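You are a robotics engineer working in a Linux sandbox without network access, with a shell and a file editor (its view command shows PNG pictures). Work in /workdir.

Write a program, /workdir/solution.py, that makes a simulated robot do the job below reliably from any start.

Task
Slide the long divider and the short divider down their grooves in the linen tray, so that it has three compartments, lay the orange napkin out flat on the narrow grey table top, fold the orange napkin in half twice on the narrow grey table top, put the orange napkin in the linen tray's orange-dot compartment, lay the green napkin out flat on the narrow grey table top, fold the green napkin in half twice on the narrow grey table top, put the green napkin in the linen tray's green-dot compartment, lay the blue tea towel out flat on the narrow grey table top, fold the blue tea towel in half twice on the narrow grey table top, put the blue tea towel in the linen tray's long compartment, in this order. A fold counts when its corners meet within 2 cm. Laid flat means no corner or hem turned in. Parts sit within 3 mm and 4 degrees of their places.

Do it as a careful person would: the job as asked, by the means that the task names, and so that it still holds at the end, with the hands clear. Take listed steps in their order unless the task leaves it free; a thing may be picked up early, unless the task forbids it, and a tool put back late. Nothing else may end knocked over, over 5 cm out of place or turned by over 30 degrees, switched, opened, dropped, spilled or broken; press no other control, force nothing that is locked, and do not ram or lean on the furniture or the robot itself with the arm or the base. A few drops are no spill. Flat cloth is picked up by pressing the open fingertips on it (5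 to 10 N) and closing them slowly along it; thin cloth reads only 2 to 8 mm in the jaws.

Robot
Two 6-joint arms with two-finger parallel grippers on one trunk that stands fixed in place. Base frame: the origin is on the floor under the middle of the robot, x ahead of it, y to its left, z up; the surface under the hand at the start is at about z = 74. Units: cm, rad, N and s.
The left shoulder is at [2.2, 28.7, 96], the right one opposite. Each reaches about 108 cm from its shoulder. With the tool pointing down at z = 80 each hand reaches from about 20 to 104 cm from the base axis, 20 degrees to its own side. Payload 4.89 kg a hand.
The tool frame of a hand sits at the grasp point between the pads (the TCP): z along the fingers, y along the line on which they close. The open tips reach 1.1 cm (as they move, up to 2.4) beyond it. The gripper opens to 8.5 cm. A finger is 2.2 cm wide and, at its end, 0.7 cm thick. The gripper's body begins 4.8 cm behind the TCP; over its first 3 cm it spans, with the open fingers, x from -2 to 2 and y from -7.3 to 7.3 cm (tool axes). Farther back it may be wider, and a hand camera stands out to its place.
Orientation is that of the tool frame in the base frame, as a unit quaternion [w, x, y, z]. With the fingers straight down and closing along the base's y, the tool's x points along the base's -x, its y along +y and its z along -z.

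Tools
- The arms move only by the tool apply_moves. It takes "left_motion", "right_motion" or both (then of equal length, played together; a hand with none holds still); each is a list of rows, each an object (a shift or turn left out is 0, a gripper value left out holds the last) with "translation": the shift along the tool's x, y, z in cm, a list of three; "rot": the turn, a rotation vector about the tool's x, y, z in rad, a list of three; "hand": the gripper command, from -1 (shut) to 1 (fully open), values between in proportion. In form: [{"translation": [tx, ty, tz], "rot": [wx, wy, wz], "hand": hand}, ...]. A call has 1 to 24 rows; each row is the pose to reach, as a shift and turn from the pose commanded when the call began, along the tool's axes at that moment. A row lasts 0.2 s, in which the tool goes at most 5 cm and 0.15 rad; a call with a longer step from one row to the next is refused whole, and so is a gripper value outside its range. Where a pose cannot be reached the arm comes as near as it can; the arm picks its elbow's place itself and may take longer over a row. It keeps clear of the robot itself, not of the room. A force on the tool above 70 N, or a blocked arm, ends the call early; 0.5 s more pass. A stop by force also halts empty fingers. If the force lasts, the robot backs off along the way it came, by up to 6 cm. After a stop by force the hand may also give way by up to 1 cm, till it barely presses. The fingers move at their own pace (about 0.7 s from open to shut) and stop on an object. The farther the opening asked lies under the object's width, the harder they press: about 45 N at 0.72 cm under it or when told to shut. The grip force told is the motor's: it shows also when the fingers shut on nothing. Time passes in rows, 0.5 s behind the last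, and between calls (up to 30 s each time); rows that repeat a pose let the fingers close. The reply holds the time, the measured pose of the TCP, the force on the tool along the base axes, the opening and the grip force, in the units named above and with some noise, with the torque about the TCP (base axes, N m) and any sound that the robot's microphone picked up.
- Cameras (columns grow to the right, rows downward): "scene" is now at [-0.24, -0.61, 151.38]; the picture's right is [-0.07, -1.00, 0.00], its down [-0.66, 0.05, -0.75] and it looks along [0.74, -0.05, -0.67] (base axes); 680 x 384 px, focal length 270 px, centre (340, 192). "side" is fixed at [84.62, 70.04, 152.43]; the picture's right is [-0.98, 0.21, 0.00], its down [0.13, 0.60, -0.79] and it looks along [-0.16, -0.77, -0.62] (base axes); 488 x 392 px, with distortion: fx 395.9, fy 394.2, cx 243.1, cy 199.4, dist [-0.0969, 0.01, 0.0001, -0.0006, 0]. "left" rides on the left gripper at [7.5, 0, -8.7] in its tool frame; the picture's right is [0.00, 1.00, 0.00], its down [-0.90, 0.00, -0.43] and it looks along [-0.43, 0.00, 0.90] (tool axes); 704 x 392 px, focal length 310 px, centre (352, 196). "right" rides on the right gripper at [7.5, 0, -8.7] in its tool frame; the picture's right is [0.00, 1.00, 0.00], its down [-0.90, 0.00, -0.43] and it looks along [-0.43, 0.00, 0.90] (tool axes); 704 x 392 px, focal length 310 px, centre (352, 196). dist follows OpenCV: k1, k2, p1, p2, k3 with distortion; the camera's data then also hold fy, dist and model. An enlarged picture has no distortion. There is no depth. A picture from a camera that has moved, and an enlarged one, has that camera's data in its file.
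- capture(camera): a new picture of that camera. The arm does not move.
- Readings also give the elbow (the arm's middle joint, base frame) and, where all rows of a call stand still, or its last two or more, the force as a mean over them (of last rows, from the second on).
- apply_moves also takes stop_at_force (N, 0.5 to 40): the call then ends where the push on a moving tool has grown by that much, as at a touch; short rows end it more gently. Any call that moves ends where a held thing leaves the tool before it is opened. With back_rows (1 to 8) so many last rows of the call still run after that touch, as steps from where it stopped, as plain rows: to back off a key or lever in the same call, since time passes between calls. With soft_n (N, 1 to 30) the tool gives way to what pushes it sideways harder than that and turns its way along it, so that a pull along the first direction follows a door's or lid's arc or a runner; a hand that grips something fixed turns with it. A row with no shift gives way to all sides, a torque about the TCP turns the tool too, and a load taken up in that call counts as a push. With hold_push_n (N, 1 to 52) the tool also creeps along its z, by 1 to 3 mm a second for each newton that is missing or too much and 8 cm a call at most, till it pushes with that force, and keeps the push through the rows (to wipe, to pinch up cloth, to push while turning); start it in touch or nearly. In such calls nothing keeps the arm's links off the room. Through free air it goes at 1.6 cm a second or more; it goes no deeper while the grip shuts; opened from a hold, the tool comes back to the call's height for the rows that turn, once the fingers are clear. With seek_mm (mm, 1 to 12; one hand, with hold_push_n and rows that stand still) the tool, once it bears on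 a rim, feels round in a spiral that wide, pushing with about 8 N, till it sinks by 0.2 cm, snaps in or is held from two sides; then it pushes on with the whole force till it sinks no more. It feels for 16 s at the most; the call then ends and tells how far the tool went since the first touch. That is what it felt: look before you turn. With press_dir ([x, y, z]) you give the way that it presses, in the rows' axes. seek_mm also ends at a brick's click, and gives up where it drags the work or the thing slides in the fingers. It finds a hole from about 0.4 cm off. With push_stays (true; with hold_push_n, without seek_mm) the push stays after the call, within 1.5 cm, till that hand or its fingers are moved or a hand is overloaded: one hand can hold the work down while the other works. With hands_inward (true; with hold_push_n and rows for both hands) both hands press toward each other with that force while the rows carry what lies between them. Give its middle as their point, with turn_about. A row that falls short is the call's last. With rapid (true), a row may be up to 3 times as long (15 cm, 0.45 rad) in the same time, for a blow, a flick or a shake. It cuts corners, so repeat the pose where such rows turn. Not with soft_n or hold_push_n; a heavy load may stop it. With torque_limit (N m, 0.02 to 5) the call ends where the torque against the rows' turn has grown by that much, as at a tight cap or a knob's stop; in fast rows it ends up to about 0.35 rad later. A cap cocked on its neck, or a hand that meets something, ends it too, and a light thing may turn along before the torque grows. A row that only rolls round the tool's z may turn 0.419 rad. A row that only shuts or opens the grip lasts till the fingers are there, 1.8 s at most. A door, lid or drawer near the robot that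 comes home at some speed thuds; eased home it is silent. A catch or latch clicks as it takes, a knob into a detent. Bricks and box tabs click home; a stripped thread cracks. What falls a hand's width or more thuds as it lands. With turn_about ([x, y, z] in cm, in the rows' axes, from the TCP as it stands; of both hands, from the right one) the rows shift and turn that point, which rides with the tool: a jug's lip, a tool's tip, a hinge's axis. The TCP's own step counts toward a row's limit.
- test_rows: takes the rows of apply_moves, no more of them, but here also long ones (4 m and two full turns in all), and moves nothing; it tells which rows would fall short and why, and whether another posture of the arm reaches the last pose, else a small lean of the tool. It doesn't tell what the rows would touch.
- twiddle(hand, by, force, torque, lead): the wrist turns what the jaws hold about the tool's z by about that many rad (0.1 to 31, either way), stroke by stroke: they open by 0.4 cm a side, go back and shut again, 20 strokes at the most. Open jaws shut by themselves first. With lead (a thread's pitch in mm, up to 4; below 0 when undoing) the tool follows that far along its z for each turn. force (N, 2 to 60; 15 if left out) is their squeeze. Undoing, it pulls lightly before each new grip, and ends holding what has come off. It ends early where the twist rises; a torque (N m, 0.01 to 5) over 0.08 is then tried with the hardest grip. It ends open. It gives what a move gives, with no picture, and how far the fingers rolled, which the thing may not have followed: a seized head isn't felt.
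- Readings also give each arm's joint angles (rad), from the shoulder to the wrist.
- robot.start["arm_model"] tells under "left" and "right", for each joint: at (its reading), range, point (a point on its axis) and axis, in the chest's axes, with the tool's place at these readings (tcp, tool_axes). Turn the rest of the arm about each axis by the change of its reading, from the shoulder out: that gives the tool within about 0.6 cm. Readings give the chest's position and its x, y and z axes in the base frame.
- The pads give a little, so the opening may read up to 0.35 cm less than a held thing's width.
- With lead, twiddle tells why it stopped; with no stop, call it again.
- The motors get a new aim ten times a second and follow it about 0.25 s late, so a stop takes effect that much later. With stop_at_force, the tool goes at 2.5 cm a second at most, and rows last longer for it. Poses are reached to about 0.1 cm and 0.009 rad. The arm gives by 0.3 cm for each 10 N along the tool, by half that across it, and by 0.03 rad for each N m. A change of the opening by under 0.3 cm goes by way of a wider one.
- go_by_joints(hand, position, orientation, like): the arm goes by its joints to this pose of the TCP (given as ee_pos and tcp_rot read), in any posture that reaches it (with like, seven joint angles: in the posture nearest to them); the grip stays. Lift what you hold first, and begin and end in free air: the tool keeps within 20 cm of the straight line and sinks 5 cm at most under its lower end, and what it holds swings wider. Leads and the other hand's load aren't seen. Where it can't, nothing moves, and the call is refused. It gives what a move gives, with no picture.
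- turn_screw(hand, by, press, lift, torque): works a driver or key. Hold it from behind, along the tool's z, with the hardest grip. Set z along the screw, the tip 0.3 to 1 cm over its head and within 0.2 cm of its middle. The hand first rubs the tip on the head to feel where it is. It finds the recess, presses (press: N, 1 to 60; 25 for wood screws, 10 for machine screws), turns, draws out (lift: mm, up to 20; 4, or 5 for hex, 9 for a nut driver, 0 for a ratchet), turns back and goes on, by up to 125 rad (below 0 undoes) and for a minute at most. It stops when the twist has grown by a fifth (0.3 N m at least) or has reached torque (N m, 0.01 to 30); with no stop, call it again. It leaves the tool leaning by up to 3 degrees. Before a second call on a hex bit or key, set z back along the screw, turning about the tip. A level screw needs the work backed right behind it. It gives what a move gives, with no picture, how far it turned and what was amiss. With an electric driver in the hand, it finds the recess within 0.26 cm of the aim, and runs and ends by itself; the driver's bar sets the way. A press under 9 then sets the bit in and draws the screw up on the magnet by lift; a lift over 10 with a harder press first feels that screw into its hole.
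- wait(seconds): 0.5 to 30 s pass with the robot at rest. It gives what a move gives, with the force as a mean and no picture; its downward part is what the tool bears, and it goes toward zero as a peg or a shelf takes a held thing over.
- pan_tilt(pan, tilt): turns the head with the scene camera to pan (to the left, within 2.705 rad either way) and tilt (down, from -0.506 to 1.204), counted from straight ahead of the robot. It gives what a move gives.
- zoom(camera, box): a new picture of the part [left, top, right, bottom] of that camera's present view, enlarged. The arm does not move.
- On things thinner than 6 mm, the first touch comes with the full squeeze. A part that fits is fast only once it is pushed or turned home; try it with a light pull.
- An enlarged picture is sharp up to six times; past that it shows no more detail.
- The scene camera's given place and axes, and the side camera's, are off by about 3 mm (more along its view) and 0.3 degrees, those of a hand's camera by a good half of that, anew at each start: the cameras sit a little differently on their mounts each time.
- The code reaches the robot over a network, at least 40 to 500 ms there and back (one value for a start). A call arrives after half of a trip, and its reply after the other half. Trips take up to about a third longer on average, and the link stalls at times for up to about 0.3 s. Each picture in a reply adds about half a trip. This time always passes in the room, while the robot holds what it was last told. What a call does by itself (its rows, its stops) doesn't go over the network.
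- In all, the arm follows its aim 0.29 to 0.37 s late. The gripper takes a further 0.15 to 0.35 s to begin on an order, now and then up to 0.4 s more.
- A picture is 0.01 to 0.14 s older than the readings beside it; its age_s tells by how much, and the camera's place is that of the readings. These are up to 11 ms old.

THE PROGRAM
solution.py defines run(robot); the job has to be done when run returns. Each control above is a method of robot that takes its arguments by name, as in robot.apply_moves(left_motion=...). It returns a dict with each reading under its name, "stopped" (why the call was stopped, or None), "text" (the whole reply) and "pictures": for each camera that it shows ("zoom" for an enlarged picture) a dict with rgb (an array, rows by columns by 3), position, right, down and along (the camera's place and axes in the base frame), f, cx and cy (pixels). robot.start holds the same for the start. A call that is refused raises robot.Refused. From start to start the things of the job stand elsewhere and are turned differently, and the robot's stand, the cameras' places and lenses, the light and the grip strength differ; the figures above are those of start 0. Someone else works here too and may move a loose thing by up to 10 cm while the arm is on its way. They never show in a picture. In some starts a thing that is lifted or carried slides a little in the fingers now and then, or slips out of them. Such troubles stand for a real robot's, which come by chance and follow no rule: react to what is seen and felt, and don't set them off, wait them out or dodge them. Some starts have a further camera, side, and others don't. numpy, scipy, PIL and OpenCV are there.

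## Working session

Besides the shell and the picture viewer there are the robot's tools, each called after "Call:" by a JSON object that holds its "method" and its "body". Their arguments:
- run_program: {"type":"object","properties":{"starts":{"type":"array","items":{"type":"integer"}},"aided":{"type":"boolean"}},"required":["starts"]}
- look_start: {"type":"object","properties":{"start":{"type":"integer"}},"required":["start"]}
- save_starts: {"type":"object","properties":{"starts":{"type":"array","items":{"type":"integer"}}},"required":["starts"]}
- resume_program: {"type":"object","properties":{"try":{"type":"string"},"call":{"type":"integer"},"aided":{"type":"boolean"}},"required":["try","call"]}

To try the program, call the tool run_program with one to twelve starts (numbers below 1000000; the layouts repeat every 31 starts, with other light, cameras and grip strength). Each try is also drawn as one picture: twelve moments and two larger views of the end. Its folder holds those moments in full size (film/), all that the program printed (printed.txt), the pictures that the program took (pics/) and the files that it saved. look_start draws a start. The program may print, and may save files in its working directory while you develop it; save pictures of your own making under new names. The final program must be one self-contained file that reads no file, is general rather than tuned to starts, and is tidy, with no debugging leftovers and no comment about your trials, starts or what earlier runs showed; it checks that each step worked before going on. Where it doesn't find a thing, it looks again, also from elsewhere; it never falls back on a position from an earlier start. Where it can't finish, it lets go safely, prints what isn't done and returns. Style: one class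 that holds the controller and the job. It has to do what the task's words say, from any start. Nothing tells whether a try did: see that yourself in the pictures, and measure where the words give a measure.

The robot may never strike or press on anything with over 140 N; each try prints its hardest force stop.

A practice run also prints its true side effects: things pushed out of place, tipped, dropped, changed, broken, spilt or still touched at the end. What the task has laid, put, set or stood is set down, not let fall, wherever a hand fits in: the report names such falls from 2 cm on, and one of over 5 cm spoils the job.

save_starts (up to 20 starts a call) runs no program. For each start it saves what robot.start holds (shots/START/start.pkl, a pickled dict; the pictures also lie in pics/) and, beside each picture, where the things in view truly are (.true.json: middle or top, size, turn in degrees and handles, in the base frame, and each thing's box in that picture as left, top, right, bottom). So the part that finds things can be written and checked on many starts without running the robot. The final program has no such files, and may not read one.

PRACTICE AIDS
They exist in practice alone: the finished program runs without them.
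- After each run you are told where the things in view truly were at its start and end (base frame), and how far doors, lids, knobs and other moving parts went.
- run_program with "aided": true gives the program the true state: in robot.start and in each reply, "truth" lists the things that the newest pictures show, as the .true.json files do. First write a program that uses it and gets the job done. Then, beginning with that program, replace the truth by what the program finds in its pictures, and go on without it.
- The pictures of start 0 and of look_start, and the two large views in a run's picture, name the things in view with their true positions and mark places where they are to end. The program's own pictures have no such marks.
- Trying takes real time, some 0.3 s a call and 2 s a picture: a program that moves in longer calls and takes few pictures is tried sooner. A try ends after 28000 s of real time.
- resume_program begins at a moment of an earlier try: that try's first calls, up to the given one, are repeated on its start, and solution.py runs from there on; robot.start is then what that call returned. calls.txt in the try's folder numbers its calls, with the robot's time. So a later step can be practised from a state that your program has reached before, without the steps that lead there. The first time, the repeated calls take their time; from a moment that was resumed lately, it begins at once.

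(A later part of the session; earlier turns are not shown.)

View /tmp/m.png

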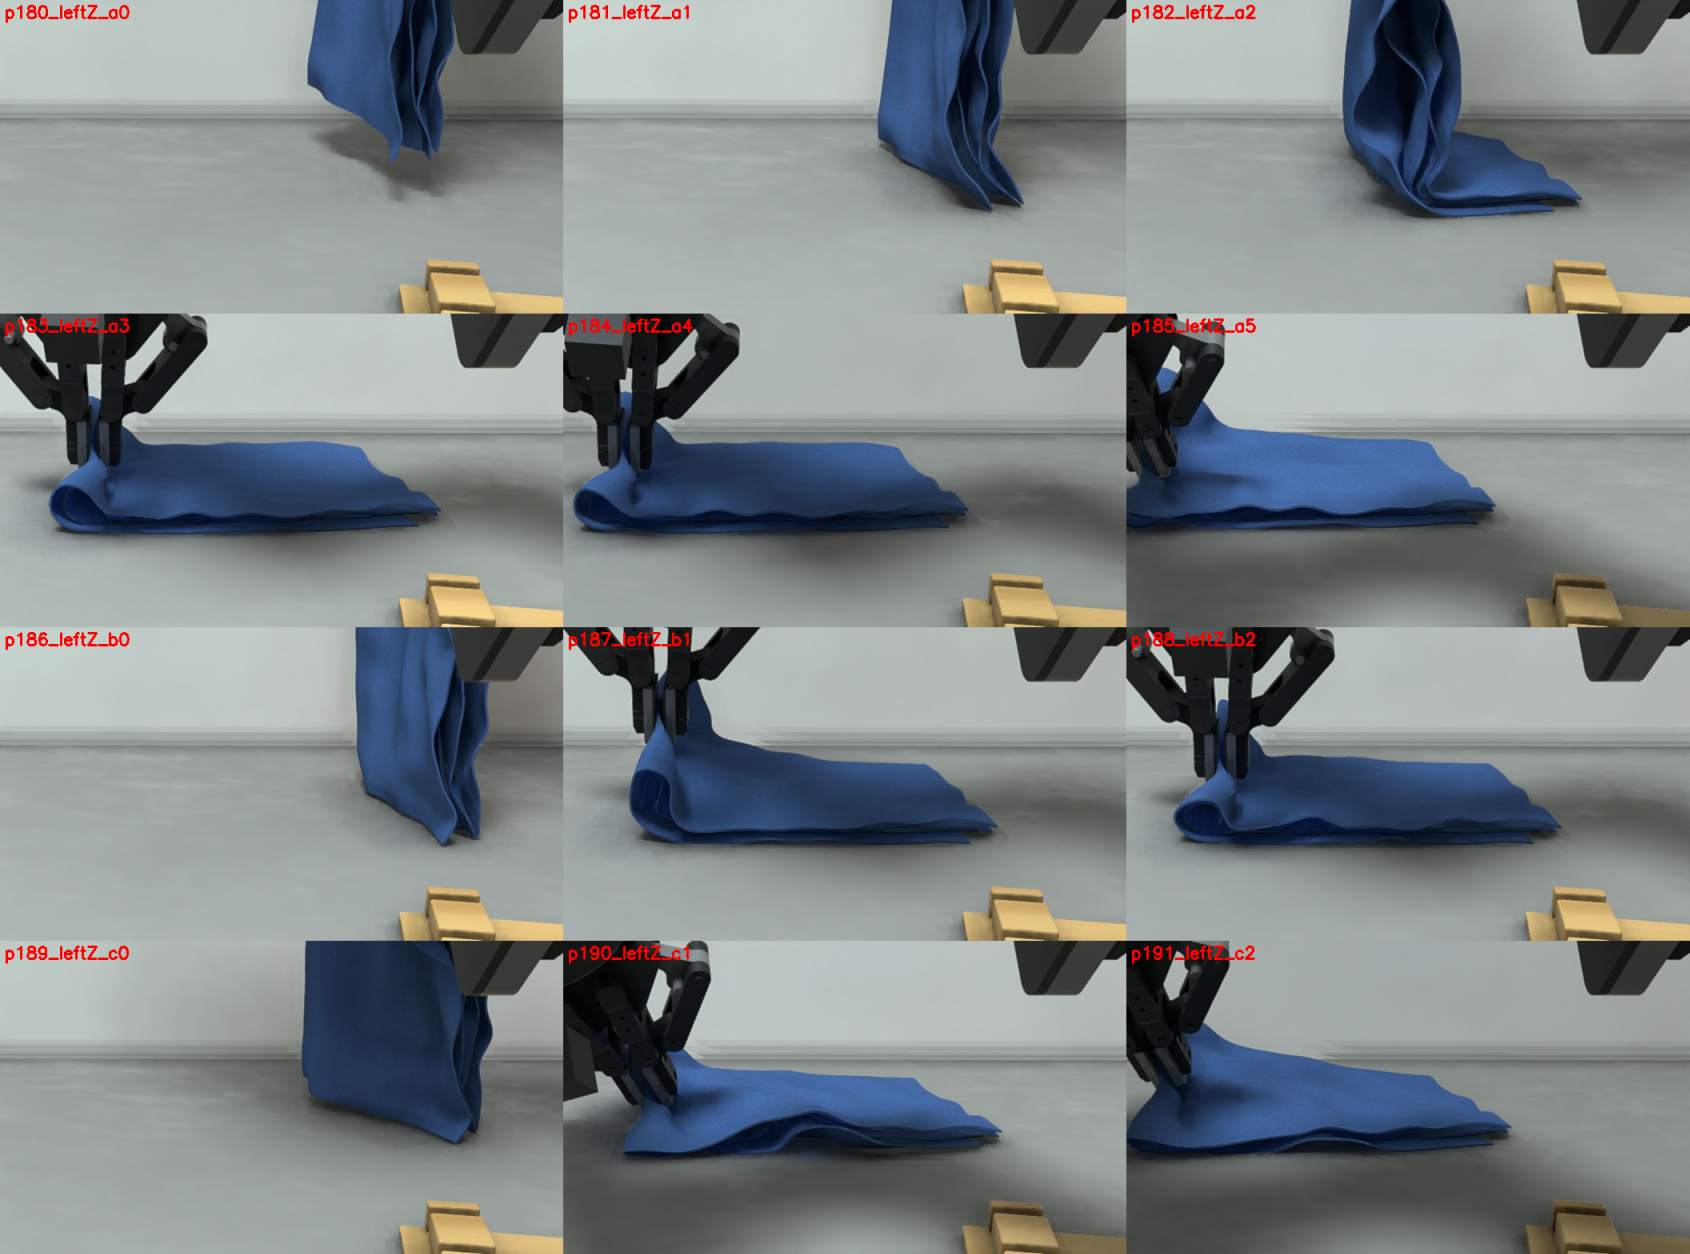

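```bash
cd /workdir && cat build.sh && wc -l src/*.py && ls runs | tail -30
```

```text
#!/bin/bash
cd /workdir; cat src/a_head.py src/a_view.py src/a_xcloth.py src/b_motion.py src/c_rigid.py src/d_cloth.py > solution.py
[ -n "$1" ] && cat src/z_dev.py src/$1.py >> solution.py
python3 -c "import ast;ast.parse(open('solution.py').read())"
   215 src/a_head.py
   261 src/a_view.py
   242 src/a_xcloth.py
   235 src/b_motion.py
   341 src/c_rigid.py
   419 src/d_cloth.py
    22 src/drop.py
     5 src/full.py
    39 src/lay.py
   128 src/z_dev.py
  1907 total
029_start4
029_start5
029_start6
029_start7
029_start8
029_start9
030_start31
030_start32
030_start33
030_start34
030_start35
030_start36
030_start37
030_start38
030_start39
030_start40
030_start41
030_start42
031_start35
031_start38
031_start40
031_start42
031_start43
031_start44
031_start45
031_start46
031_start47
031_start48
031_start49
031_start50
```

```bash
cd /workdir && cat src/a_head.py src/a_view.py src/a_xcloth.py
```

```text
"""Fits the dividers into the linen tray, then flattens, folds and stows three cloths.

Lengths are in cm and angles in rad, in the robot's base frame. A hand's pose is the array
[x, y, z, yaw, lean_x, lean_y]: the place of the shut finger tips, the turn about the vertical,
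and the way and angle by which the fingers lean from straight down.
"""
from collections import namedtuple
from contextlib import contextmanager, suppress
from itertools import combinations, product

import cv2
import numpy as np
from scipy import ndimage
from scipy.optimize import differential_evolution, least_squares
from scipy.spatial.transform import Rotation

HANDS = ("left", "right")
SIDE = {"left": 1, "right": -1}
OTHER = {"left": "right", "right": "left"}

TIP = 2.4                     # from the TCP to the shut finger tips
OPEN = 8.5
TOOL_DOWN = np.diag([-1.0, 1.0, -1.0])
CAMERA_AT = np.array([7.5, 0.0, -8.7])
ARM_BASE = {hand: np.array([6.0, 42.0 * SIDE[hand], 96.0]) for hand in HANDS}
UPPER_ARM, FOREARM, WRIST_OFFSET, WRIST_LINK, HAND_LENGTH = 42.5, 39.2, 13.4, 10.0, 26.6
MAX_STRETCH = 79.5            # from the shoulder to the end of the forearm
MAX_ROLL = 2.85               # of the last joint
REST = {hand: np.array([50.0, 32.0 * SIDE[hand], 105.0, 0, 0, 0]) for hand in HANDS}

TABLE_Z, TABLE_FRONT, TABLE_BACK = 74.0, 60.0, 106.5
TRAY_SIZE, TRAY_FLOOR_Z, TRAY_RIM_Z = (38.0, 36.8), 74.6, 79.0
DOTS = {"orange": (-9.45, 8.95), "green": (-9.45, -8.95)}        # in the tray's frame
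STAND_SIZE, STAND_FLOOR_Z = (5.4, 15.0), 74.5
DIVIDER_HEIGHT, DIVIDER_CHAMFER, DIVIDER_GRIP = 4.8, 0.45, 3.2
DIVIDER_TOP_Z = STAND_FLOOR_Z + DIVIDER_HEIGHT

# A divider looks alike when turned by its period. Its seat, and its rest (a place to stand it for
# a new grip), are in the tray's frame.
Divider = namedtuple("Divider", "name size ribbed period seat rest")
DIVIDERS = (Divider("long divider", (0.6, 35.0), True, 2 * np.pi, (-0.4, 0, 0), (0, 0, 0.75)),
            Divider("short divider", (0.6, 17.3), False, np.pi, (-9.45, 0, np.pi / 2), (8, 0, 0)))

# A cloth's compartment is a place in the tray's frame and a size. It waits for its turn at its
# parking place, whose y counts from the table's left end.
Cloth = namedtuple("Cloth", "name colour size compartment room parking")
CLOTHS = (Cloth("orange napkin", "orange", (27.6, 27.6), (*DOTS["orange"], 0), (17.5, 17.3), None),
          Cloth("green napkin", "green", (27.6, 27.6), (*DOTS["green"], 0), (17.5, 17.3), (73, -12)),
          Cloth("blue tea towel", "blue", (29.9, 43.6), (9.05, 0, 0), (18.3, 35.2), (95, -10)))
TOWEL = CLOTHS[-1]
WORK_WIDTH = 44.0             # of free table that it takes to lay out a napkin
PINCH_GAP, PINCH_DEPTH = 4.5, 2.8                          # the opening, and how much of an edge it takes
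HEM_X, GRIP_X = TABLE_FRONT - 2.1, TABLE_FRONT - 0.5       # a hem juts out, and is gripped there
HEM_PITCH, HEM_INSET = 1.08, 1.3


class Trouble(Exception):
    """A step did not work out."""


class NotInSight(Trouble):
    """A thing does not show in the pictures."""


# ---------------------------------------------------------------- geometry

def wrap(angle, period=2 * np.pi):
    return (angle + period / 2) % period - period / 2


def norm(vector):
    return np.linalg.norm(vector, axis=-1)


def unit(vector):
    vector = np.asarray(vector, float)
    return vector / np.maximum(norm(vector), 1e-9)[..., None]


def heading(angle):
    return np.array([np.cos(angle), np.sin(angle)])


def bearing(vector):
    return np.arctan2(vector[..., 1], vector[..., 0])


def cross2(a, b):
    return a[..., 0] * b[..., 1] - a[..., 1] * b[..., 0]


def at_height(points, z):
    points = np.asarray(points, float)[..., :2]
    return np.concatenate([points, np.broadcast_to(z, points.shape[:-1])[..., None]], -1)


def placed(place, points):
    """Points given in the frame of a thing at place = (x, y, yaw), in the base frame."""
    points = np.array(points, float)
    c, s = heading(place[2])
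    points[..., :2] = points[..., :2] @ np.array([[c, s], [-s, c]]) + place[:2]
    return points


def compose(place, inner):
    """The place in the base frame of a thing whose place is `inner` in another thing's frame."""
    return np.append(placed(place, inner[:2]), place[2] + inner[2])


def rectangle(length, width):
    return np.array([[1, 1], [-1, 1], [-1, -1], [1, -1]]) * [length / 2, width / 2]


def pose(xy, z, yaw=0.0, lean=(0.0, 0.0)):
    return np.array([xy[0], xy[1], z, yaw, lean[0], lean[1]], float)


def shifted(poses, dx=0.0, dy=0.0, dz=0.0):
    return poses + np.array([dx, dy, dz, 0, 0, 0])


def tool_axes(poses):
    """Rotation matrices of the tool frame."""
    poses = np.asarray(poses, float)
    zero = np.zeros_like(poses[..., 0])
    lean = Rotation.from_rotvec(np.stack([poses[..., 5], -poses[..., 4], zero], -1))
    turn = Rotation.from_rotvec(np.stack([zero, zero, poses[..., 3]], -1))
    return (lean * turn).as_matrix() @ TOOL_DOWN


def pose_of(hand, tcp, axes):
    """The pose of a hand whose tool frame has this origin and these axes."""
    along = axes[:, 2]
    lean = unit(along[:2]) * np.arctan2(norm(along[:2]), -along[2])
    turn = Rotation.from_rotvec([-lean[1], lean[0], 0]).as_matrix() @ axes @ TOOL_DOWN
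    tips = tcp + TIP * along
    outward = arm_bearing(hand, tips - HAND_LENGTH * along)
    return pose(tips, tips[2], outward + wrap(bearing(turn[:, 0]) - outward), lean)


def arm_bearing(hand, wrist):
    """The direction of the upright plane in which the arm lies with its wrist there."""
    offset = np.asarray(wrist)[..., :2] - ARM_BASE[hand][:2]
    return bearing(offset) + SIDE[hand] * np.arcsin(np.minimum(1, WRIST_OFFSET / norm(offset)))


Arm = namedtuple("Arm", "axes wrist link outward sideways stretch roll")


def arm_at(hand, poses):
    """How the arm stands at these poses."""
    axes = tool_axes(poses)
    wrist = poses[..., :3] - HAND_LENGTH * axes[..., 2]
    angle = arm_bearing(hand, wrist)
    outward = at_height(np.moveaxis(heading(angle), 0, -1), 0.0)
    sideways = np.cross([0, 0, 1], outward)
    link = unit(np.cross(axes[..., 2], sideways))
    end = wrist - WRIST_LINK * link - ARM_BASE[hand]
    stretch = np.hypot((end * outward).sum(-1), end[..., 2])
    roll = np.arctan2((link * axes[..., 1]).sum(-1), -(link * axes[..., 0]).sum(-1))
    rough = angle - poses[..., 3]
    return Arm(axes, wrist, link, outward, sideways * SIDE[hand], stretch, rough + wrap(roll - rough))


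def within_reach(hand, poses):
    """These poses, with the fingers leaning outward wherever the arm would fall short."""
    poses = np.array(poses, float)
    for _ in range(12):
        excess = np.maximum(arm_at(hand, poses).stretch - MAX_STRETCH, 0)
        if np.all(excess < 0.1):
            break
        away = unit(poses[..., :2] - ARM_BASE[hand][:2])
        poses[..., 4:] += away * np.minimum(excess / 25, 0.2)[..., None]
    return poses


def farthest_x(hand, y, radius):
    """The x at this y that lies so far from the arm's base."""
    return ARM_BASE[hand][0] + np.sqrt(max(radius ** 2 - (y - ARM_BASE[hand][1]) ** 2, 0))


def handy_yaw(hand, xy, yaw, period=2 * np.pi):
    """The equivalent of this yaw that rolls the wrist least."""
    outward = arm_bearing(hand, xy)
    return outward + wrap(yaw - outward, period)


def arm_spheres(hand, poses, gap):
    """Centres and radii of spheres that cover the hand, the wrist and the forearm."""
    arm = arm_at(hand, poses)
    parts = [(7.5, 0, -11.1, 2.7), (4.5, 0, -14, 2.0), (0, 0, -11.5, 3.8), (0, 0, -15.5, 4.2),
             (0, 0, -20, 4.3), (0, 0, -25, 5.5), (0, 0, -29, 5.5)]
    for side in (1, -1):
        parts += [(0, side * (gap / 2 + 0.4), -1.3, 1.2), (0, side * (gap / 2 + 1.2), -4.5, 1.5),
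                  (0, side * (4.4 + 0.11 * gap), -9, 2.1)]
    parts = np.array(parts)
    centres = poses[..., None, :3] + parts[:, :3] @ np.swapaxes(arm.axes, -1, -2)
    joint = arm.wrist - WRIST_LINK * arm.link
    end = joint + WRIST_OFFSET * arm.sideways
    span = unit(end - ARM_BASE[hand])
    upward = np.cross(span, arm.sideways * SIDE[hand])
    bend = np.arccos(np.clip((arm.stretch ** 2 + FOREARM ** 2 - UPPER_ARM ** 2)
                             / (2 * arm.stretch * FOREARM), -1, 1))[..., None]
    to_elbow = np.sin(bend) * upward - np.cos(bend) * span
    links = [joint + 4 * arm.link, joint - 2 * arm.link, (joint + end) / 2, end]
    links += [end + k * to_elbow for k in (7, 14, 21, 28)]
    return (np.concatenate([centres, np.stack(links, -2)], -2),
            np.concatenate([parts[:, 3], [5.5] * 4, [4.8] * 4]))


def arm_clearance(left, right, gap=OPEN):
    """The least distance between the two arms at these poses."""
    (a, a_radii), (b, b_radii) = arm_spheres("left", left, gap), arm_spheres("right", right, gap)
    return (norm(a[..., None, :] - b[..., None, :, :]) - a_radii[:, None] - b_radii).min((-1, -2))



# ---------------------------------------------------------------- pictures

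COLOURS = {                   # ranges of hue and saturation
    "wood": ((29, 66), (0.24, 0.8)),
    "brown": ((8, 29), (0.22, 0.64)),
    "orange": ((8, 30.5), (0.42, 1.0)),
    "green": ((85, 165), (0.22, 1.0)),
    "blue": ((207, 250), (0.28, 1.0)),
}


def white_balance(rgb):
    """Channel gains that turn the nearly grey parts of a picture grey."""
    pixels = rgb[::3, ::3].reshape(-1, 3).astype(np.float32)
    pixels = pixels[(pixels.min(1) > 50) & (pixels.max(1) < 235)]
    gains = np.ones(3, np.float32)
    for limit in (0.3, 0.12):
        greys = pixels * gains
        greys = greys[greys.min(1) > (1 - limit) * greys.max(1)]
        if len(greys) > 100:
            gains /= np.median(greys / greys.mean(1, keepdims=True), 0)
    return gains


class View:
    """A picture with its camera. `mount` corrects the camera's place (a shift and a turn)."""

    def __init__(self, picture, white, mount):
        self.rgb = picture["rgb"].astype(np.float32) * white / 255
        smooth = cv2.GaussianBlur(self.rgb, (0, 0), 0.7)
        self.hue, self.saturation, self.value = cv2.split(cv2.cvtColor(smooth, cv2.COLOR_RGB2HSV))
        red, green, blue = cv2.split(smooth)
        self.tints = {"wood": np.maximum([red - green, (red + green) / 2 - blue], 0),
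                      "brown": np.maximum([red - green - 0.6 * abs(green - blue)], 0)}
        self.focal = picture["f"]
        self.centre = np.array([picture["cx"], picture["cy"]]) - 0.5
        self.told_position = np.array(picture["position"], float)
        self.told_axes = np.array([picture[k] for k in ("right", "down", "along")], float).T
        self.clear = np.ones(self.hue.shape, bool)
        self.darkest = 0.08                             # darker pixels have no colour
        self.correct(mount)

    def correct(self, mount):
        self.position = self.told_position + self.told_axes @ mount[:3]
        self.axes = self.told_axes @ Rotation.from_rotvec(mount[3:]).as_matrix()

    def project(self, points):
        local = (np.asarray(points) - self.position) @ self.axes
        return self.centre + self.focal * local[..., :2] / np.maximum(local[..., 2:], 1e-3)

    def rays(self, pixels):
        return unit(at_height((np.asarray(pixels) - self.centre) / self.focal, 1.0) @ self.axes.T)

    def on_plane(self, pixels, z):
        rays = self.rays(pixels)
        return self.position[:2] + rays[..., :2] * (z - self.position[2]) / np.minimum(rays[..., 2:], -1e-3)

    def sample(self, image, pixels, outside=0.0):
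        coordinates = np.moveaxis(np.asarray(pixels)[..., ::-1], -1, 0)
        return ndimage.map_coordinates(np.asarray(image, np.float32), coordinates, order=1, cval=outside)

    def sees(self, points):
        return self.sample(self.clear, self.project(points)) > 0.5

    def mask(self, colour):
        """The pixels of this colour; for "edge", those where the brightness changes sharply."""
        if colour == "edge":
            return ndimage.gaussian_gradient_magnitude(np.log(self.value + 0.05), 1.0) > 0.03
        (hue_from, hue_to), (least, most) = COLOURS[colour]
        if colour == "orange":                          # turns yellowish where it is overexposed
            hue_to = hue_to + 14 * ((self.value > 0.95) & (self.saturation > 0.53))
        return ((self.hue >= hue_from) & (self.hue <= hue_to) & (self.value > self.darkest)
                & (self.saturation >= least) & (self.saturation <= most))

    def share(self, colour, points):
        """The share of these points that shows this colour."""
        return self.sample(self.mask(colour), self.project(points)).mean()

    def hide_fingers(self, shut=False):
        """Marks where a hand camera's own fingers cover the picture."""
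        rays = (np.stack(np.indices(self.hue.shape)[::-1], -1) - self.centre) / self.focal
        across, down = abs(rays[..., 0]), rays[..., 1]
        if shut:
            self.clear &= down < np.clip(across - 0.1, 0.05, 0.28)
        else:
            self.clear &= (across < 0.33) | (down < np.clip(0.13 + 0.75 * (across - 0.45), 0.13, 0.42))

    def hide_box(self, place, size, low, high):
        corners = np.concatenate([at_height(placed(place, rectangle(*size)), z) for z in (low, high)])
        hull = cv2.convexHull(self.project(corners).round().astype(np.int32))
        self.clear &= cv2.fillConvexPoly(np.zeros(self.clear.shape, np.uint8), hull, 1) == 0

    def hide_spheres(self, centres, radii):
        rays = self.rays(np.stack(np.indices(self.hue.shape)[::-1], -1))
        for offset, radius in zip(centres - self.position, radii):
            self.clear &= rays @ offset < np.sqrt(max(offset @ offset - radius ** 2, 0))


# ---------------------------------------------------------------- finding rigid things

CELL = 0.25                   # of the maps of the table
MAP_ORIGIN = np.array([52.0, -110.0])
MAP = np.stack(np.meshgrid(np.arange(240), np.arange(640), indexing="ij"), -1) * CELL + MAP_ORIGIN


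def beyond(place, size, points):
    """How far points lie outside a rectangle; below zero inside it."""
    local = placed([0, 0, -place[2]], np.asarray(points)[..., :2] - place[:2])
    return (abs(local) - np.array(size[:2]) / 2).max(-1)


def colour_map(views, colour, z, unseen=0.5):
    """For each cell of the map, how well the views agree that it has this colour at height z."""
    points = at_height(MAP, z)
    total, count = np.full(MAP.shape[:2], 0.001 * unseen), np.full(MAP.shape[:2], 0.001)
    for view in views:
        seen = view.sees(points)
        total += seen * view.sample(view.mask(colour), view.project(points))
        count += seen
    return (total / count).astype(np.float32)


def match_rectangle(image, size, margin, step):
    """The place where a rectangle stands out best from its surroundings in a map, and how well."""
    half = int((np.hypot(*size[:2]) / 2 + margin + 2) / CELL)
    points = np.stack(np.mgrid[-half:half + 1, -half:half + 1], -1) * CELL
    best = (-np.inf, None)
    for yaw in np.arange(0, np.pi, step):
< truncated lines 346-460 >
...sk("brown") - 0.35)).astype(np.float32) for view in views]
    expected = np.array([*guess[:2], TABLE_Z + 4, guess[2], 0, 0])
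    spread = np.array([10, 10, 4, 0.8, 0.6, 1.9])
    values = differential_evolution(misfit, list(zip(expected - spread, expected + spread)), popsize=40, maxiter=150,
                                    tol=0.003, seed=0, polish=False, vectorized=True, updating="deferred").x
    plate, axes = points(values)
    return values[:3], axes, np.mean([view.share("brown", plate) for view in views])


def clearest_offset(views, colours, place, size, offsets):
    """Of these offsets along a place's y, the first where a rectangle shows least of these colours
    to both sides of its middle."""
    footprint = np.stack(np.meshgrid(*[np.linspace(-side / 2, side / 2, 12) for side in size]), -1)
    footprint = footprint[abs(footprint[..., 0]) > 0.6]
    return min(offsets, key=lambda offset: round(20 * sum(
        view.share(colour, at_height(placed(place, footprint + [0, offset]), TABLE_Z + 2))
        for view in views for colour in colours)))


# ---------------------------------------------------------------- finding cloth

Spot = namedtuple("Spot", "xy inward on_hem")          # a point of a cloth's outline
Hold = namedtuple("Hold", "score spots inward")        # two spots; inward, if a whole hem joins them


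def map_coordinates(points):
    return np.moveaxis((np.asarray(points)[..., :2] - MAP_ORIGIN) / CELL, -1, 0)


class Shape:
    """A cloth's outline on the table."""
    STEP = 0.25

    def __init__(self, views, colour, region, z=TABLE_Z + 0.3):
        self.views = views
        others = [colour_map(views, cloth.colour, z) > 0.62 for cloth in CLOTHS if cloth.colour != colour]
        crowded = ndimage.binary_opening(np.any(others, axis=0), np.ones((4, 4))) | ~region
        self.room = ndimage.distance_transform_edt(~crowded) * CELL
        image = ndimage.gaussian_filter(colour_map(views, colour, z), 0.6)
        solid = (image > 0.62) & region & (MAP[..., 0] < TABLE_BACK + 1)
        labels, count = ndimage.label(ndimage.binary_opening(solid, np.ones((5, 5))))
        sizes = np.bincount(labels.ravel())[1:] * CELL ** 2
        if not count or sizes.max() < 45:
            raise NotInSight(f"no {colour} cloth is in sight")
        core = labels == 1 + sizes.argmax()
        self.mask = ndimage.binary_fill_holes(ndimage.binary_dilation(core, iterations=12, mask=solid))
        self.area = self.mask.sum() * CELL ** 2
        self.centre = MAP[self.mask].mean(0)
        contours = cv2.findContours(self.mask.astype(np.uint8), cv2.RETR_EXTERNAL, cv2.CHAIN_APPROX_NONE)[0]
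        ring = max(contours, key=len)[:, 0, ::-1] * CELL + MAP_ORIGIN
        ring = ndimage.gaussian_filter1d(ring, 0.8, axis=0, mode="wrap")
        if cross2(ring, np.roll(ring, -1, 0)).sum() < 0:
            ring = ring[::-1]
        ring = np.vstack([ring, ring[:1]])
        run = np.concatenate([[0], np.cumsum(norm(np.diff(ring, axis=0)))])
        marks = np.arange(0, run[-1], self.STEP)
        self.outline = np.stack([np.interp(marks, run, column) for column in ring.T], -1)

    def angles(self, reach):
        """At each point of the outline, the inner angle at this scale and the outward direction."""
        steps = round(reach / self.STEP)
        ahead = unit(np.roll(self.outline, -steps, 0) - self.outline)
        behind = unit(np.roll(self.outline, steps, 0) - self.outline)
        angle = (bearing(behind) - bearing(ahead)) % (2 * np.pi)
        return angle, bearing(ahead) + angle / 2 + np.pi

    def tips(self):
        """The outline's pointed places: index -> how much each is like a corner of the cloth."""
        close, middle, wide = (self.angles(reach)[0] for reach in (1.0, 2.0, 4.0))
        angle = (close + middle + wide) / 3
        lowest = ndimage.minimum_filter1d(angle, 25, mode="wrap")
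        likeness = np.exp(-(np.maximum(close - 2.0, 0) / 0.3) ** 2 - ((middle - 1.7) / 0.5) ** 2
                          - ((wide - 1.6) / 0.8) ** 2)
        return {k: likeness[k] for k in np.flatnonzero((angle == lowest) & (angle < 2.65))}

    def stretch(self, first, last):
        """The outline from one index anticlockwise to another."""
        return np.roll(self.outline, -first, 0)[:(last - first) % len(self.outline) + 1]

    def swerve(self, first, last):
        """How far the outline strays from the straight line between two indices; dents count less."""
        points = self.stretch(first, last)
        offsets = cross2(points - points[0], unit(points[-1] - points[0]))
        return max(offsets.max(), -0.6 * offsets.min())

    def holds(self, size, way_laid):
        """Pairs of spots to lift the cloth by, best first. Best are two corners joined by a hem.
        If the cloth has been drawn out in some direction, its corners are the tips that trailed."""
        count, tips, longest, laid = len(self.outline), self.tips(), max(size), way_laid is not None
        outward = self.angles(2.0)[1]
        worth = {k: 0.1 + 0.3 * likeness for k, likeness in tips.items()}
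        if laid:
            depth = (self.outline @ heading(way_laid)).max() - self.outline @ heading(way_laid)
            trailing = np.clip(depth / depth.max() * 1.8 - 0.3, 0, 1) * np.clip(1.0 - np.cos(outward - way_laid), 0, 1.4) / 1.4
            worth = {k: (0.1 + trailing[k]) * (0.4 + 0.6 * likeness) for k, likeness in tips.items()}
        pairs = list(combinations(tips, 2))
        for k, way in product(tips, (1, -1)):
            ends = [(k + way * steps) % count for steps in range(52, round(longest / self.STEP), 8)]
            pairs += [(k, end) for end in ends if self.swerve(*(k, end)[::way]) < 0.9][-1::-3]
        holds = []
        for pair in pairs:
            first, last = sorted(pair)
            if last - first > count / 2:
                first, last = last, first
            chord = self.outline[last] - self.outline[first]
            if not 13 < norm(chord) < longest + 2.5:
                continue
            span, swerve = min(norm(chord) / longest, 1), self.swerve(first, last)
            score, spots = span, []
            for k, way in ((first, 1), (last, -1)):
                hem = self.outline[(k + way * 32) % count] - self.outline[k]
                aligned = np.clip(1.35 - abs(wrap(bearing(hem) - bearing(way * chord))) / 0.6, 0, 1)
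                score += worth.get(k, 0) * (0.3 - 0.9 * tips.get(k, 0) * laid * (1 - aligned) + aligned * (0.4 + 1.5 * span))
                if aligned > 0.8 and tips.get(k, 1) > 0.6:
                    inset = np.clip((TABLE_FRONT + 1.2 - self.outline[k, 0]) / max(unit(hem)[0], 0.5), 1.3, 6)
                    spots.append(Spot(self.outline[k] + inset * unit(hem), bearing(way * hem) + np.pi / 2, True))
                else:
                    spots.append(Spot(self.outline[k], outward[k] + np.pi, False))
            square = min(tips.get(k, 0) for k in pair) * (swerve < 1.2)
            whole = square > 0.4 and norm(chord) > longest - 3
            if square > 0.25 and abs(norm(chord) - np.array(size)).min() > 3:
                score -= 1.0                               # a hem that is too short has a fold at one end
            if min(self.room_at(spot.xy) for spot in spots) > 4:
                holds.append(Hold(score + whole, spots, bearing(chord) + np.pi / 2 if whole else None))
        return sorted(holds, key=lambda hold: -hold.score)

    def leading_point(self, direction, margin=3.0):
        """The point well inside the cloth and on the table that lies farthest in this direction."""
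        inside = ndimage.distance_transform_edt(self.mask & (MAP[..., 0] > TABLE_FRONT) & (MAP[..., 0] < 97))
        points = MAP[inside >= min(margin / CELL, inside.max())] - self.centre
        return self.centre + points[(points @ unit(direction) - 0.7 * abs(cross2(points, unit(direction)))).argmax()]

    def room_at(self, point):
        """How far a point is from the tray and from the other cloths."""
        return ndimage.map_coordinates(self.room, map_coordinates([point]), order=0)[0]

    def box(self):
        """The place and size of the smallest rectangle round the cloth, its x nearest to the base's."""
        centre, size, angle = cv2.minAreaRect(self.outline.astype(np.float32))
        quarters = round(angle / 90)
        return np.array([*centre, np.radians(angle - 90 * quarters)]), np.roll(size, quarters) + CELL

    def corners(self, turn=None):
        """Where the hems meet, or would meet: far left, near left, near right, far right.
        `turn` is the direction that counts as far."""
        turn = self.box()[0][2] if turn is None else turn
        local, corners = placed([0, 0, -turn], self.outline), []
        for signs in rectangle(2, 2):
            points = local * signs
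            close = points[norm(points - points[points.sum(1).argmax()]) < 3]
            corners.append((close.max(0) + CELL / 2) * signs)
        return placed([0, 0, turn], corners)

    def gaps(self, corners):
        """How far the outline stays from each of these corners."""
        return norm(corners[:, None] - self.outline).min(1)

    def is_rectangle(self, size, under, over, fill, gap):
        """Whether the sides are at most so much under or over this size, the area at least `fill`
        of it, and the outline within `gap` of all corners."""
        corners = self.corners()
        excess = np.sort(norm(corners - np.roll(corners, 1, 0))) - np.repeat(np.sort(size), 2)
        return (-under < excess.min() and excess.max() < over and self.area > fill * np.prod(size)
                and self.gaps(corners).max() < gap)

    def is_neat(self, size, folds, slack=0.5):
        """Whether a cloth of this size lies flat, with so much slack for curls at its corners, or
        folded in half so many times with its corners together."""
        if folds == 0:
            return self.is_rectangle(size, 1.0 + 2 * slack, 2.0, 0.94 - 0.04 * slack, 0.85 + slack)
        return self.is_rectangle(np.divide(size, (2, folds)), 1.2, 1.0, 0.88, 1.6)


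def hanging_length(view, colour, hands):
    """How far a cloth hangs down from these hand poses, or None where it is not seen."""
    x, y, z = np.mean(hands, 0)[:3]
    across, down = np.meshgrid(np.arange(-26, 26, 0.4), np.arange(2, 56, 0.4))
    points = np.stack([np.full_like(down, x), y + across, z - down], -1)
    labels, count = ndimage.label(view.sample(view.mask(colour), view.project(points)) > 0.5)
    sizes = np.bincount(labels.ravel())[1:]
    return down[labels == 1 + sizes.argmax()].max() if count and sizes.max() > 300 else None


def find_corner(view, colour, guess, side):
    """Where a cloth's far left (side 1) or far right corner lies, near a guess; None if unseen."""
    ahead, out = np.meshgrid(np.arange(-7, 7, 0.1), np.arange(-3.5, 3.5, 0.1), indexing="ij")
    points = at_height(guess + np.stack([ahead, side * out], -1), TABLE_Z + 0.3)
    cloth = ndimage.binary_opening(view.sample(view.mask(colour), view.project(points)) > 0.5, np.ones((5, 5)))
    row, column = np.unravel_index(np.where(cloth, ahead + out, -99).argmax(), cloth.shape)
    if not (20 <= row < len(ahead) - 2 and 12 <= column < ahead.shape[1] - 2):
        return None
    far = np.median(np.where(cloth, ahead, -99).max(0)[column - 12:column - 2])
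    wide = np.median(np.where(cloth, out, -99).max(1)[row - 16:row - 2])
    return guess + [max(far, ahead[row, 0]), side * max(wide, out[0, column])]


# ---------------------------------------------------------------- poses for cloth

def tip_rise(gap):
    """How much shorter the fingers are at this opening than when shut."""
    return 5.68 - np.sqrt(32.66 - (gap / 2 - 0.6) ** 2)


def pinch_pose(hand, spot):
    """The pose with one finger on a hem and the other beside it, or else with both on the cloth."""
    inward = heading(spot.inward)
    depth, lean = (PINCH_DEPTH, 0.04) if spot.on_hem else (PINCH_GAP + 0.4, 0.0)
    middle = spot.xy + inward * (depth - PINCH_GAP / 2)
    return pose(middle, TABLE_Z, handy_yaw(hand, middle, spot.inward + np.pi / 2, np.pi), inward * lean)


def hem_pose(hand, xy, z, pitch, turn=0.0, toe=0.12):
    """The pose of a hand whose jaws close across a hem that runs along y, turned by `turn`.
    The fingers point `pitch` ahead of straight down and `toe` toward the other hand."""
    axes = (Rotation.from_euler("yz", [-pitch, turn]).as_matrix()
            @ tool_axes(pose(xy, z, -SIDE[hand] * np.pi / 2, (0, -SIDE[hand] * toe))))
    return pose_of(hand, np.array([*xy, z]) - TIP * axes[:, 2], axes)


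def route_is_safe(routes):
    """Whether the hands can go through these poses together."""
    fine, poses = np.linspace(0, 1, 6)[:, None, None], {}
    for hand, route in routes.items():
        route = np.array(route)
        poses[hand] = within_reach(hand, (route[:-1] + fine * np.diff(route, axis=0)).reshape(-1, 6))
        if abs(arm_at(hand, poses[hand]).roll).max() > MAX_ROLL:
            return False
    return arm_clearance(poses["left"], poses["right"], PINCH_GAP).min() > 1


def lifting_routes(spots, cloth, y):
    """Both hands' routes from pinching two spots to where the cloth hangs between them at y, or None."""
    options = []
    for order in (spots, spots[::-1]):
        grasps = {hand: pinch_pose(hand, spot) for hand, spot in zip(HANDS, order)}
        chord, middle = (grasps["left"] - grasps["right"])[:2], (grasps["left"] + grasps["right"])[:2] / 2
        turn = wrap(np.pi / 2 - bearing(chord))
        if abs(turn) > 2.1 or min(grasp[0] for grasp in grasps.values()) < TABLE_FRONT + 0.4:
            continue
        choices = {hand: [] for hand in HANDS}
        for hand, flip, tilt in product(HANDS, (-np.pi, 0, np.pi), (0, 0.2, -0.2, 0.4, -0.4)):
            grasp = grasps[hand] + [0, 0, 1.1 * abs(tilt), flip, *tilt * heading(grasps[hand][3])]
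            route = [grasp, shifted(grasp, dz=9)] + [
                pose(middle + part * ([TABLE_FRONT + 7, y] - middle)
                     + SIDE[hand] * heading(bearing(chord) + part * turn) * norm(chord) / 2,
                     TABLE_Z + np.hypot(*cloth.size) * (0.35 + 0.6 * part), grasp[3] + part * turn,
                     (1 - part) * grasp[4:]) for part in (0.5, 1)]
            arm = arm_at(hand, np.array(route))
            if arm.stretch[0] < MAX_STRETCH and abs(arm.roll).max() < MAX_ROLL - 0.15:
                choices[hand].append((3 * abs(tilt) + 0.1 * abs(arm.roll).mean(), route))
        options += [(abs(turn) + left[0] + right[0], left[1], right[1]) for left, right in product(*choices.values())]
    for _, left, right in sorted(options, key=lambda option: option[0]):
        if arm_clearance(left[0], right[0], PINCH_GAP) > 1 and route_is_safe({
                hand: route + [shifted(route[-1], dx=dx, dz=TABLE_Z + z - route[-1][2]) for dx, z in ((-17, 10), (22, 0))]
                for hand, route in zip(HANDS, (left, right))}):
            return {"left": left, "right": right}
    return None
```

```bash
cd /workdir && sed -n 125,261p src/a_view.py
```

```text
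def match_rectangle(image, size, margin, step):
    """The place where a rectangle stands out best from its surroundings in a map, and how well."""
    half = int((np.hypot(*size[:2]) / 2 + margin + 2) / CELL)
    points = np.stack(np.mgrid[-half:half + 1, -half:half + 1], -1) * CELL
    best = (-np.inf, None)
    for yaw in np.arange(0, np.pi, step):
        distance = beyond(np.array([0, 0, yaw]), size, points)
        inside = (distance < 0.05) & (distance > -3)
        outside = (distance > margin) & (distance < margin + 1.5)
        kernel = (inside / inside.sum() - outside / outside.sum()).astype(np.float32)
        scores = cv2.filter2D(image, -1, kernel, borderType=cv2.BORDER_REPLICATE)
        cell = np.unravel_index(scores.argmax(), scores.shape)
        if scores[cell] > best[0]:
            best = (scores[cell], np.append(MAP[cell], yaw))
    return best[1], best[0]


def box_outline(view, place, size, low, high):
    """Points on the edges that bound a box in a view, and the edges' directions, in its frame."""
    corners = rectangle(*size)
    camera = placed([0, 0, -place[2]], view.position[:2] - place[:2])
    points, directions = [], []
    for start, end in zip(corners, np.roll(corners, -1, 0)):
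        count = max(int(norm(end - start)), 5)
        along = start + np.linspace(0, 1, count + 4)[2:-2, None] * (end - start)
        points.append(at_height(along, high if cross2(end - start, camera - start) > 0 else low))
        directions.append(at_height(np.tile(unit(end - start), (count, 1)), 0.0))
    return np.concatenate(points), np.concatenate(directions)


def find_edges(view, colour, points, directions, reach):
    """The strongest changes of a colour within `reach` cm across an anticlockwise outline; where it
    fades counts most. Returns which points have one, its pixels, and the outline's normals there."""
    pixels = view.project(points)
    normals = unit(view.project(points + 0.1 * directions) - pixels)[:, ::-1] * [-1, 1]
    scale = view.focal / norm(points - view.position)
    offsets = np.linspace(-1, 1, 61) * (reach * scale[:, None] + 2)
    lines = pixels[:, None] + offsets[..., None] * normals[:, None]
    profiles = np.stack([view.sample(channel, lines, np.nan) for channel in view.tints[colour]], -1)
    changes = np.nan_to_num(np.gradient(profiles, axis=1)) / np.diff(offsets)[:, :1, None]
    slopes = norm(changes) * np.where(changes[..., 0] + changes[..., -1] / 2 < 0, 1, 0.3)
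    peak = slopes.max(1, keepdims=True)
    near = abs(offsets - np.take_along_axis(offsets, slopes.argmax(1)[:, None], 1)) < 2
    weights = np.maximum(slopes - 0.5 * peak, 0) * near + 1e-12
    found = (peak[:, 0] > 0.012) & (view.sample(view.clear, lines).min(1) > 0.5)
    shift = (weights * offsets).sum(1) / weights.sum(1)
    return found, (pixels + shift[:, None] * normals)[found], normals[found]


def fit_box(views, colour, place, size, low, high, reaches, slack=0.02, mount=None):
    """Refines a box's place on its edges in the views, and with it the camera's mount if one is
    given. Its size may be off by about `slack`. Returns place, size and the share of seen edges that fit."""
    def misses(values):
        result = []
        for view, points, pixels, normals in edges:
            if mount is not None:
                view.correct(values[5:])
            model = placed(values, points * [*values[3:5], 1])
            result.append(((view.project(model) - pixels) * normals).sum(1))
        return np.concatenate(result + [(values - expected) / spread[:len(values)]])

    spread = np.array([100, 100, 100, slack, slack, 0.2, 0.2, 0.3, 0.004, 0.004, 0.004])
    values = np.array([*place, *size, *([] if mount is None else mount)], float)
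    expected = np.where(np.arange(len(values)) < 5, values, 0)
    for reach in reaches:
        edges, total = [], 0
        for view in views:
            points, directions = box_outline(view, values, values[3:5], low, high)
            found, pixels, normals = find_edges(view, colour, placed(values, points),
                                                placed([0, 0, values[2]], directions), reach)
            edges.append((view, points[found] / [*values[3:5], 1], pixels, normals))
            total += view.sees(placed(values, points)).sum()
        values = least_squares(misses, values, loss="cauchy", f_scale=0.3 + 3 * reach, x_scale="jac").x
    fitting = (abs(misses(values)[:-len(values)]) < 1.2).sum() / max(total, 20)
    if mount is not None:
        mount[:] = values[5:]
    return values[:3], values[3:5], fitting


def centre_between_ends(view, place, length, z):
    """Measures both ends of a thin strip along its y. Returns its place and its length."""
    ends = []
    for side in (1, -1):
        points = at_height(placed(place, np.linspace([-0.15, length / 2], [0.15, length / 2], 5) * side), z)
        directions = at_height(np.tile(-side * heading(place[2]), (5, 1)), 0.0)
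        found, pixels, _ = find_edges(view, "brown", points, directions, 1.3)
        if not found.any():
            return place, 0.0
        ends.append(np.median((view.on_plane(pixels, z) - place[:2]) @ heading(place[2] + np.pi / 2)))
    return compose(place, (0, np.mean(ends), 0)), ends[0] - ends[1]


def measure_upright(view, divider, place):
    """The exact place of an upright divider (any ribs toward its -x) seen from above, or None."""
    z = DIVIDER_TOP_Z - DIVIDER_CHAMFER
    place, size, fitting = fit_box([view], "brown", place, divider.size, z, z, (1.5, 1.5, 0.5, 0.25), 0.5)
    leaning = (size[0] - divider.size[0]) / 2
    place, length = max((centre_between_ends(view, compose(place, (x, 0, 0)), size[1], z)
                         for x in (-leaning, leaning)), key=lambda result: result[1])
    if fitting < 0.5 or size[0] < 0.3 or abs(length / divider.size[1] - 1) > 0.03:
        return None
    lines = [at_height(placed(place, np.linspace([x, -1.3], [x, 1.3], 21)), DIVIDER_TOP_Z) for x in (-0.65, 0.65)]
    contrasts = [np.ptp(view.sample(view.value, view.project(line))) for line in lines]
    return place + [0, 0, np.pi * np.argmax(contrasts)]


def fit_plate(views, guess, length):
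    """The pose of a divider that lies anyhow near a guess: its middle, and as columns the directions
    of its thickness, length and height. Also returns the share of it that shows as brown."""
    def points(values):
        axes = Rotation.from_euler("ZXY", values[3:].T).as_matrix()
        return values[:3].T[..., None, :] + grid @ np.swapaxes(axes, -1, -2), axes

    def misfit(values):
        plate, axes = points(values)
        return -sum(view.sample(weight, view.project(plate)).mean(-1)
                    * (0.15 + abs((unit(values[:3].T - view.position) * axes[..., 0]).sum(-1)))
                    for view, weight in zip(views, weights))

    grid = np.array(list(product([0], np.linspace(-0.5, 0.5, 24) * length, np.linspace(-0.5, 0.5, 7) * DIVIDER_HEIGHT)))
    weights = [(view.clear * (view.mask("brown") - 0.35)).astype(np.float32) for view in views]
    expected = np.array([*guess[:2], TABLE_Z + 4, guess[2], 0, 0])
    spread = np.array([10, 10, 4, 0.8, 0.6, 1.9])
    values = differential_evolution(misfit, list(zip(expected - spread, expected + spread)), popsize=40, maxiter=150,
                                    tol=0.003, seed=0, polish=False, vectorized=True, updating="deferred").x
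    plate, axes = points(values)
    return values[:3], axes, np.mean([view.share("brown", plate) for view in views])


def clearest_offset(views, colours, place, size, offsets):
    """Of these offsets along a place's y, the first where a rectangle shows least of these colours
    to both sides of its middle."""
    footprint = np.stack(np.meshgrid(*[np.linspace(-side / 2, side / 2, 12) for side in size]), -1)
    footprint = footprint[abs(footprint[..., 0]) > 0.6]
    return min(offsets, key=lambda offset: round(20 * sum(
        view.share(colour, at_height(placed(place, footprint + [0, offset]), TABLE_Z + 2))
        for view in views for colour in colours)))
```

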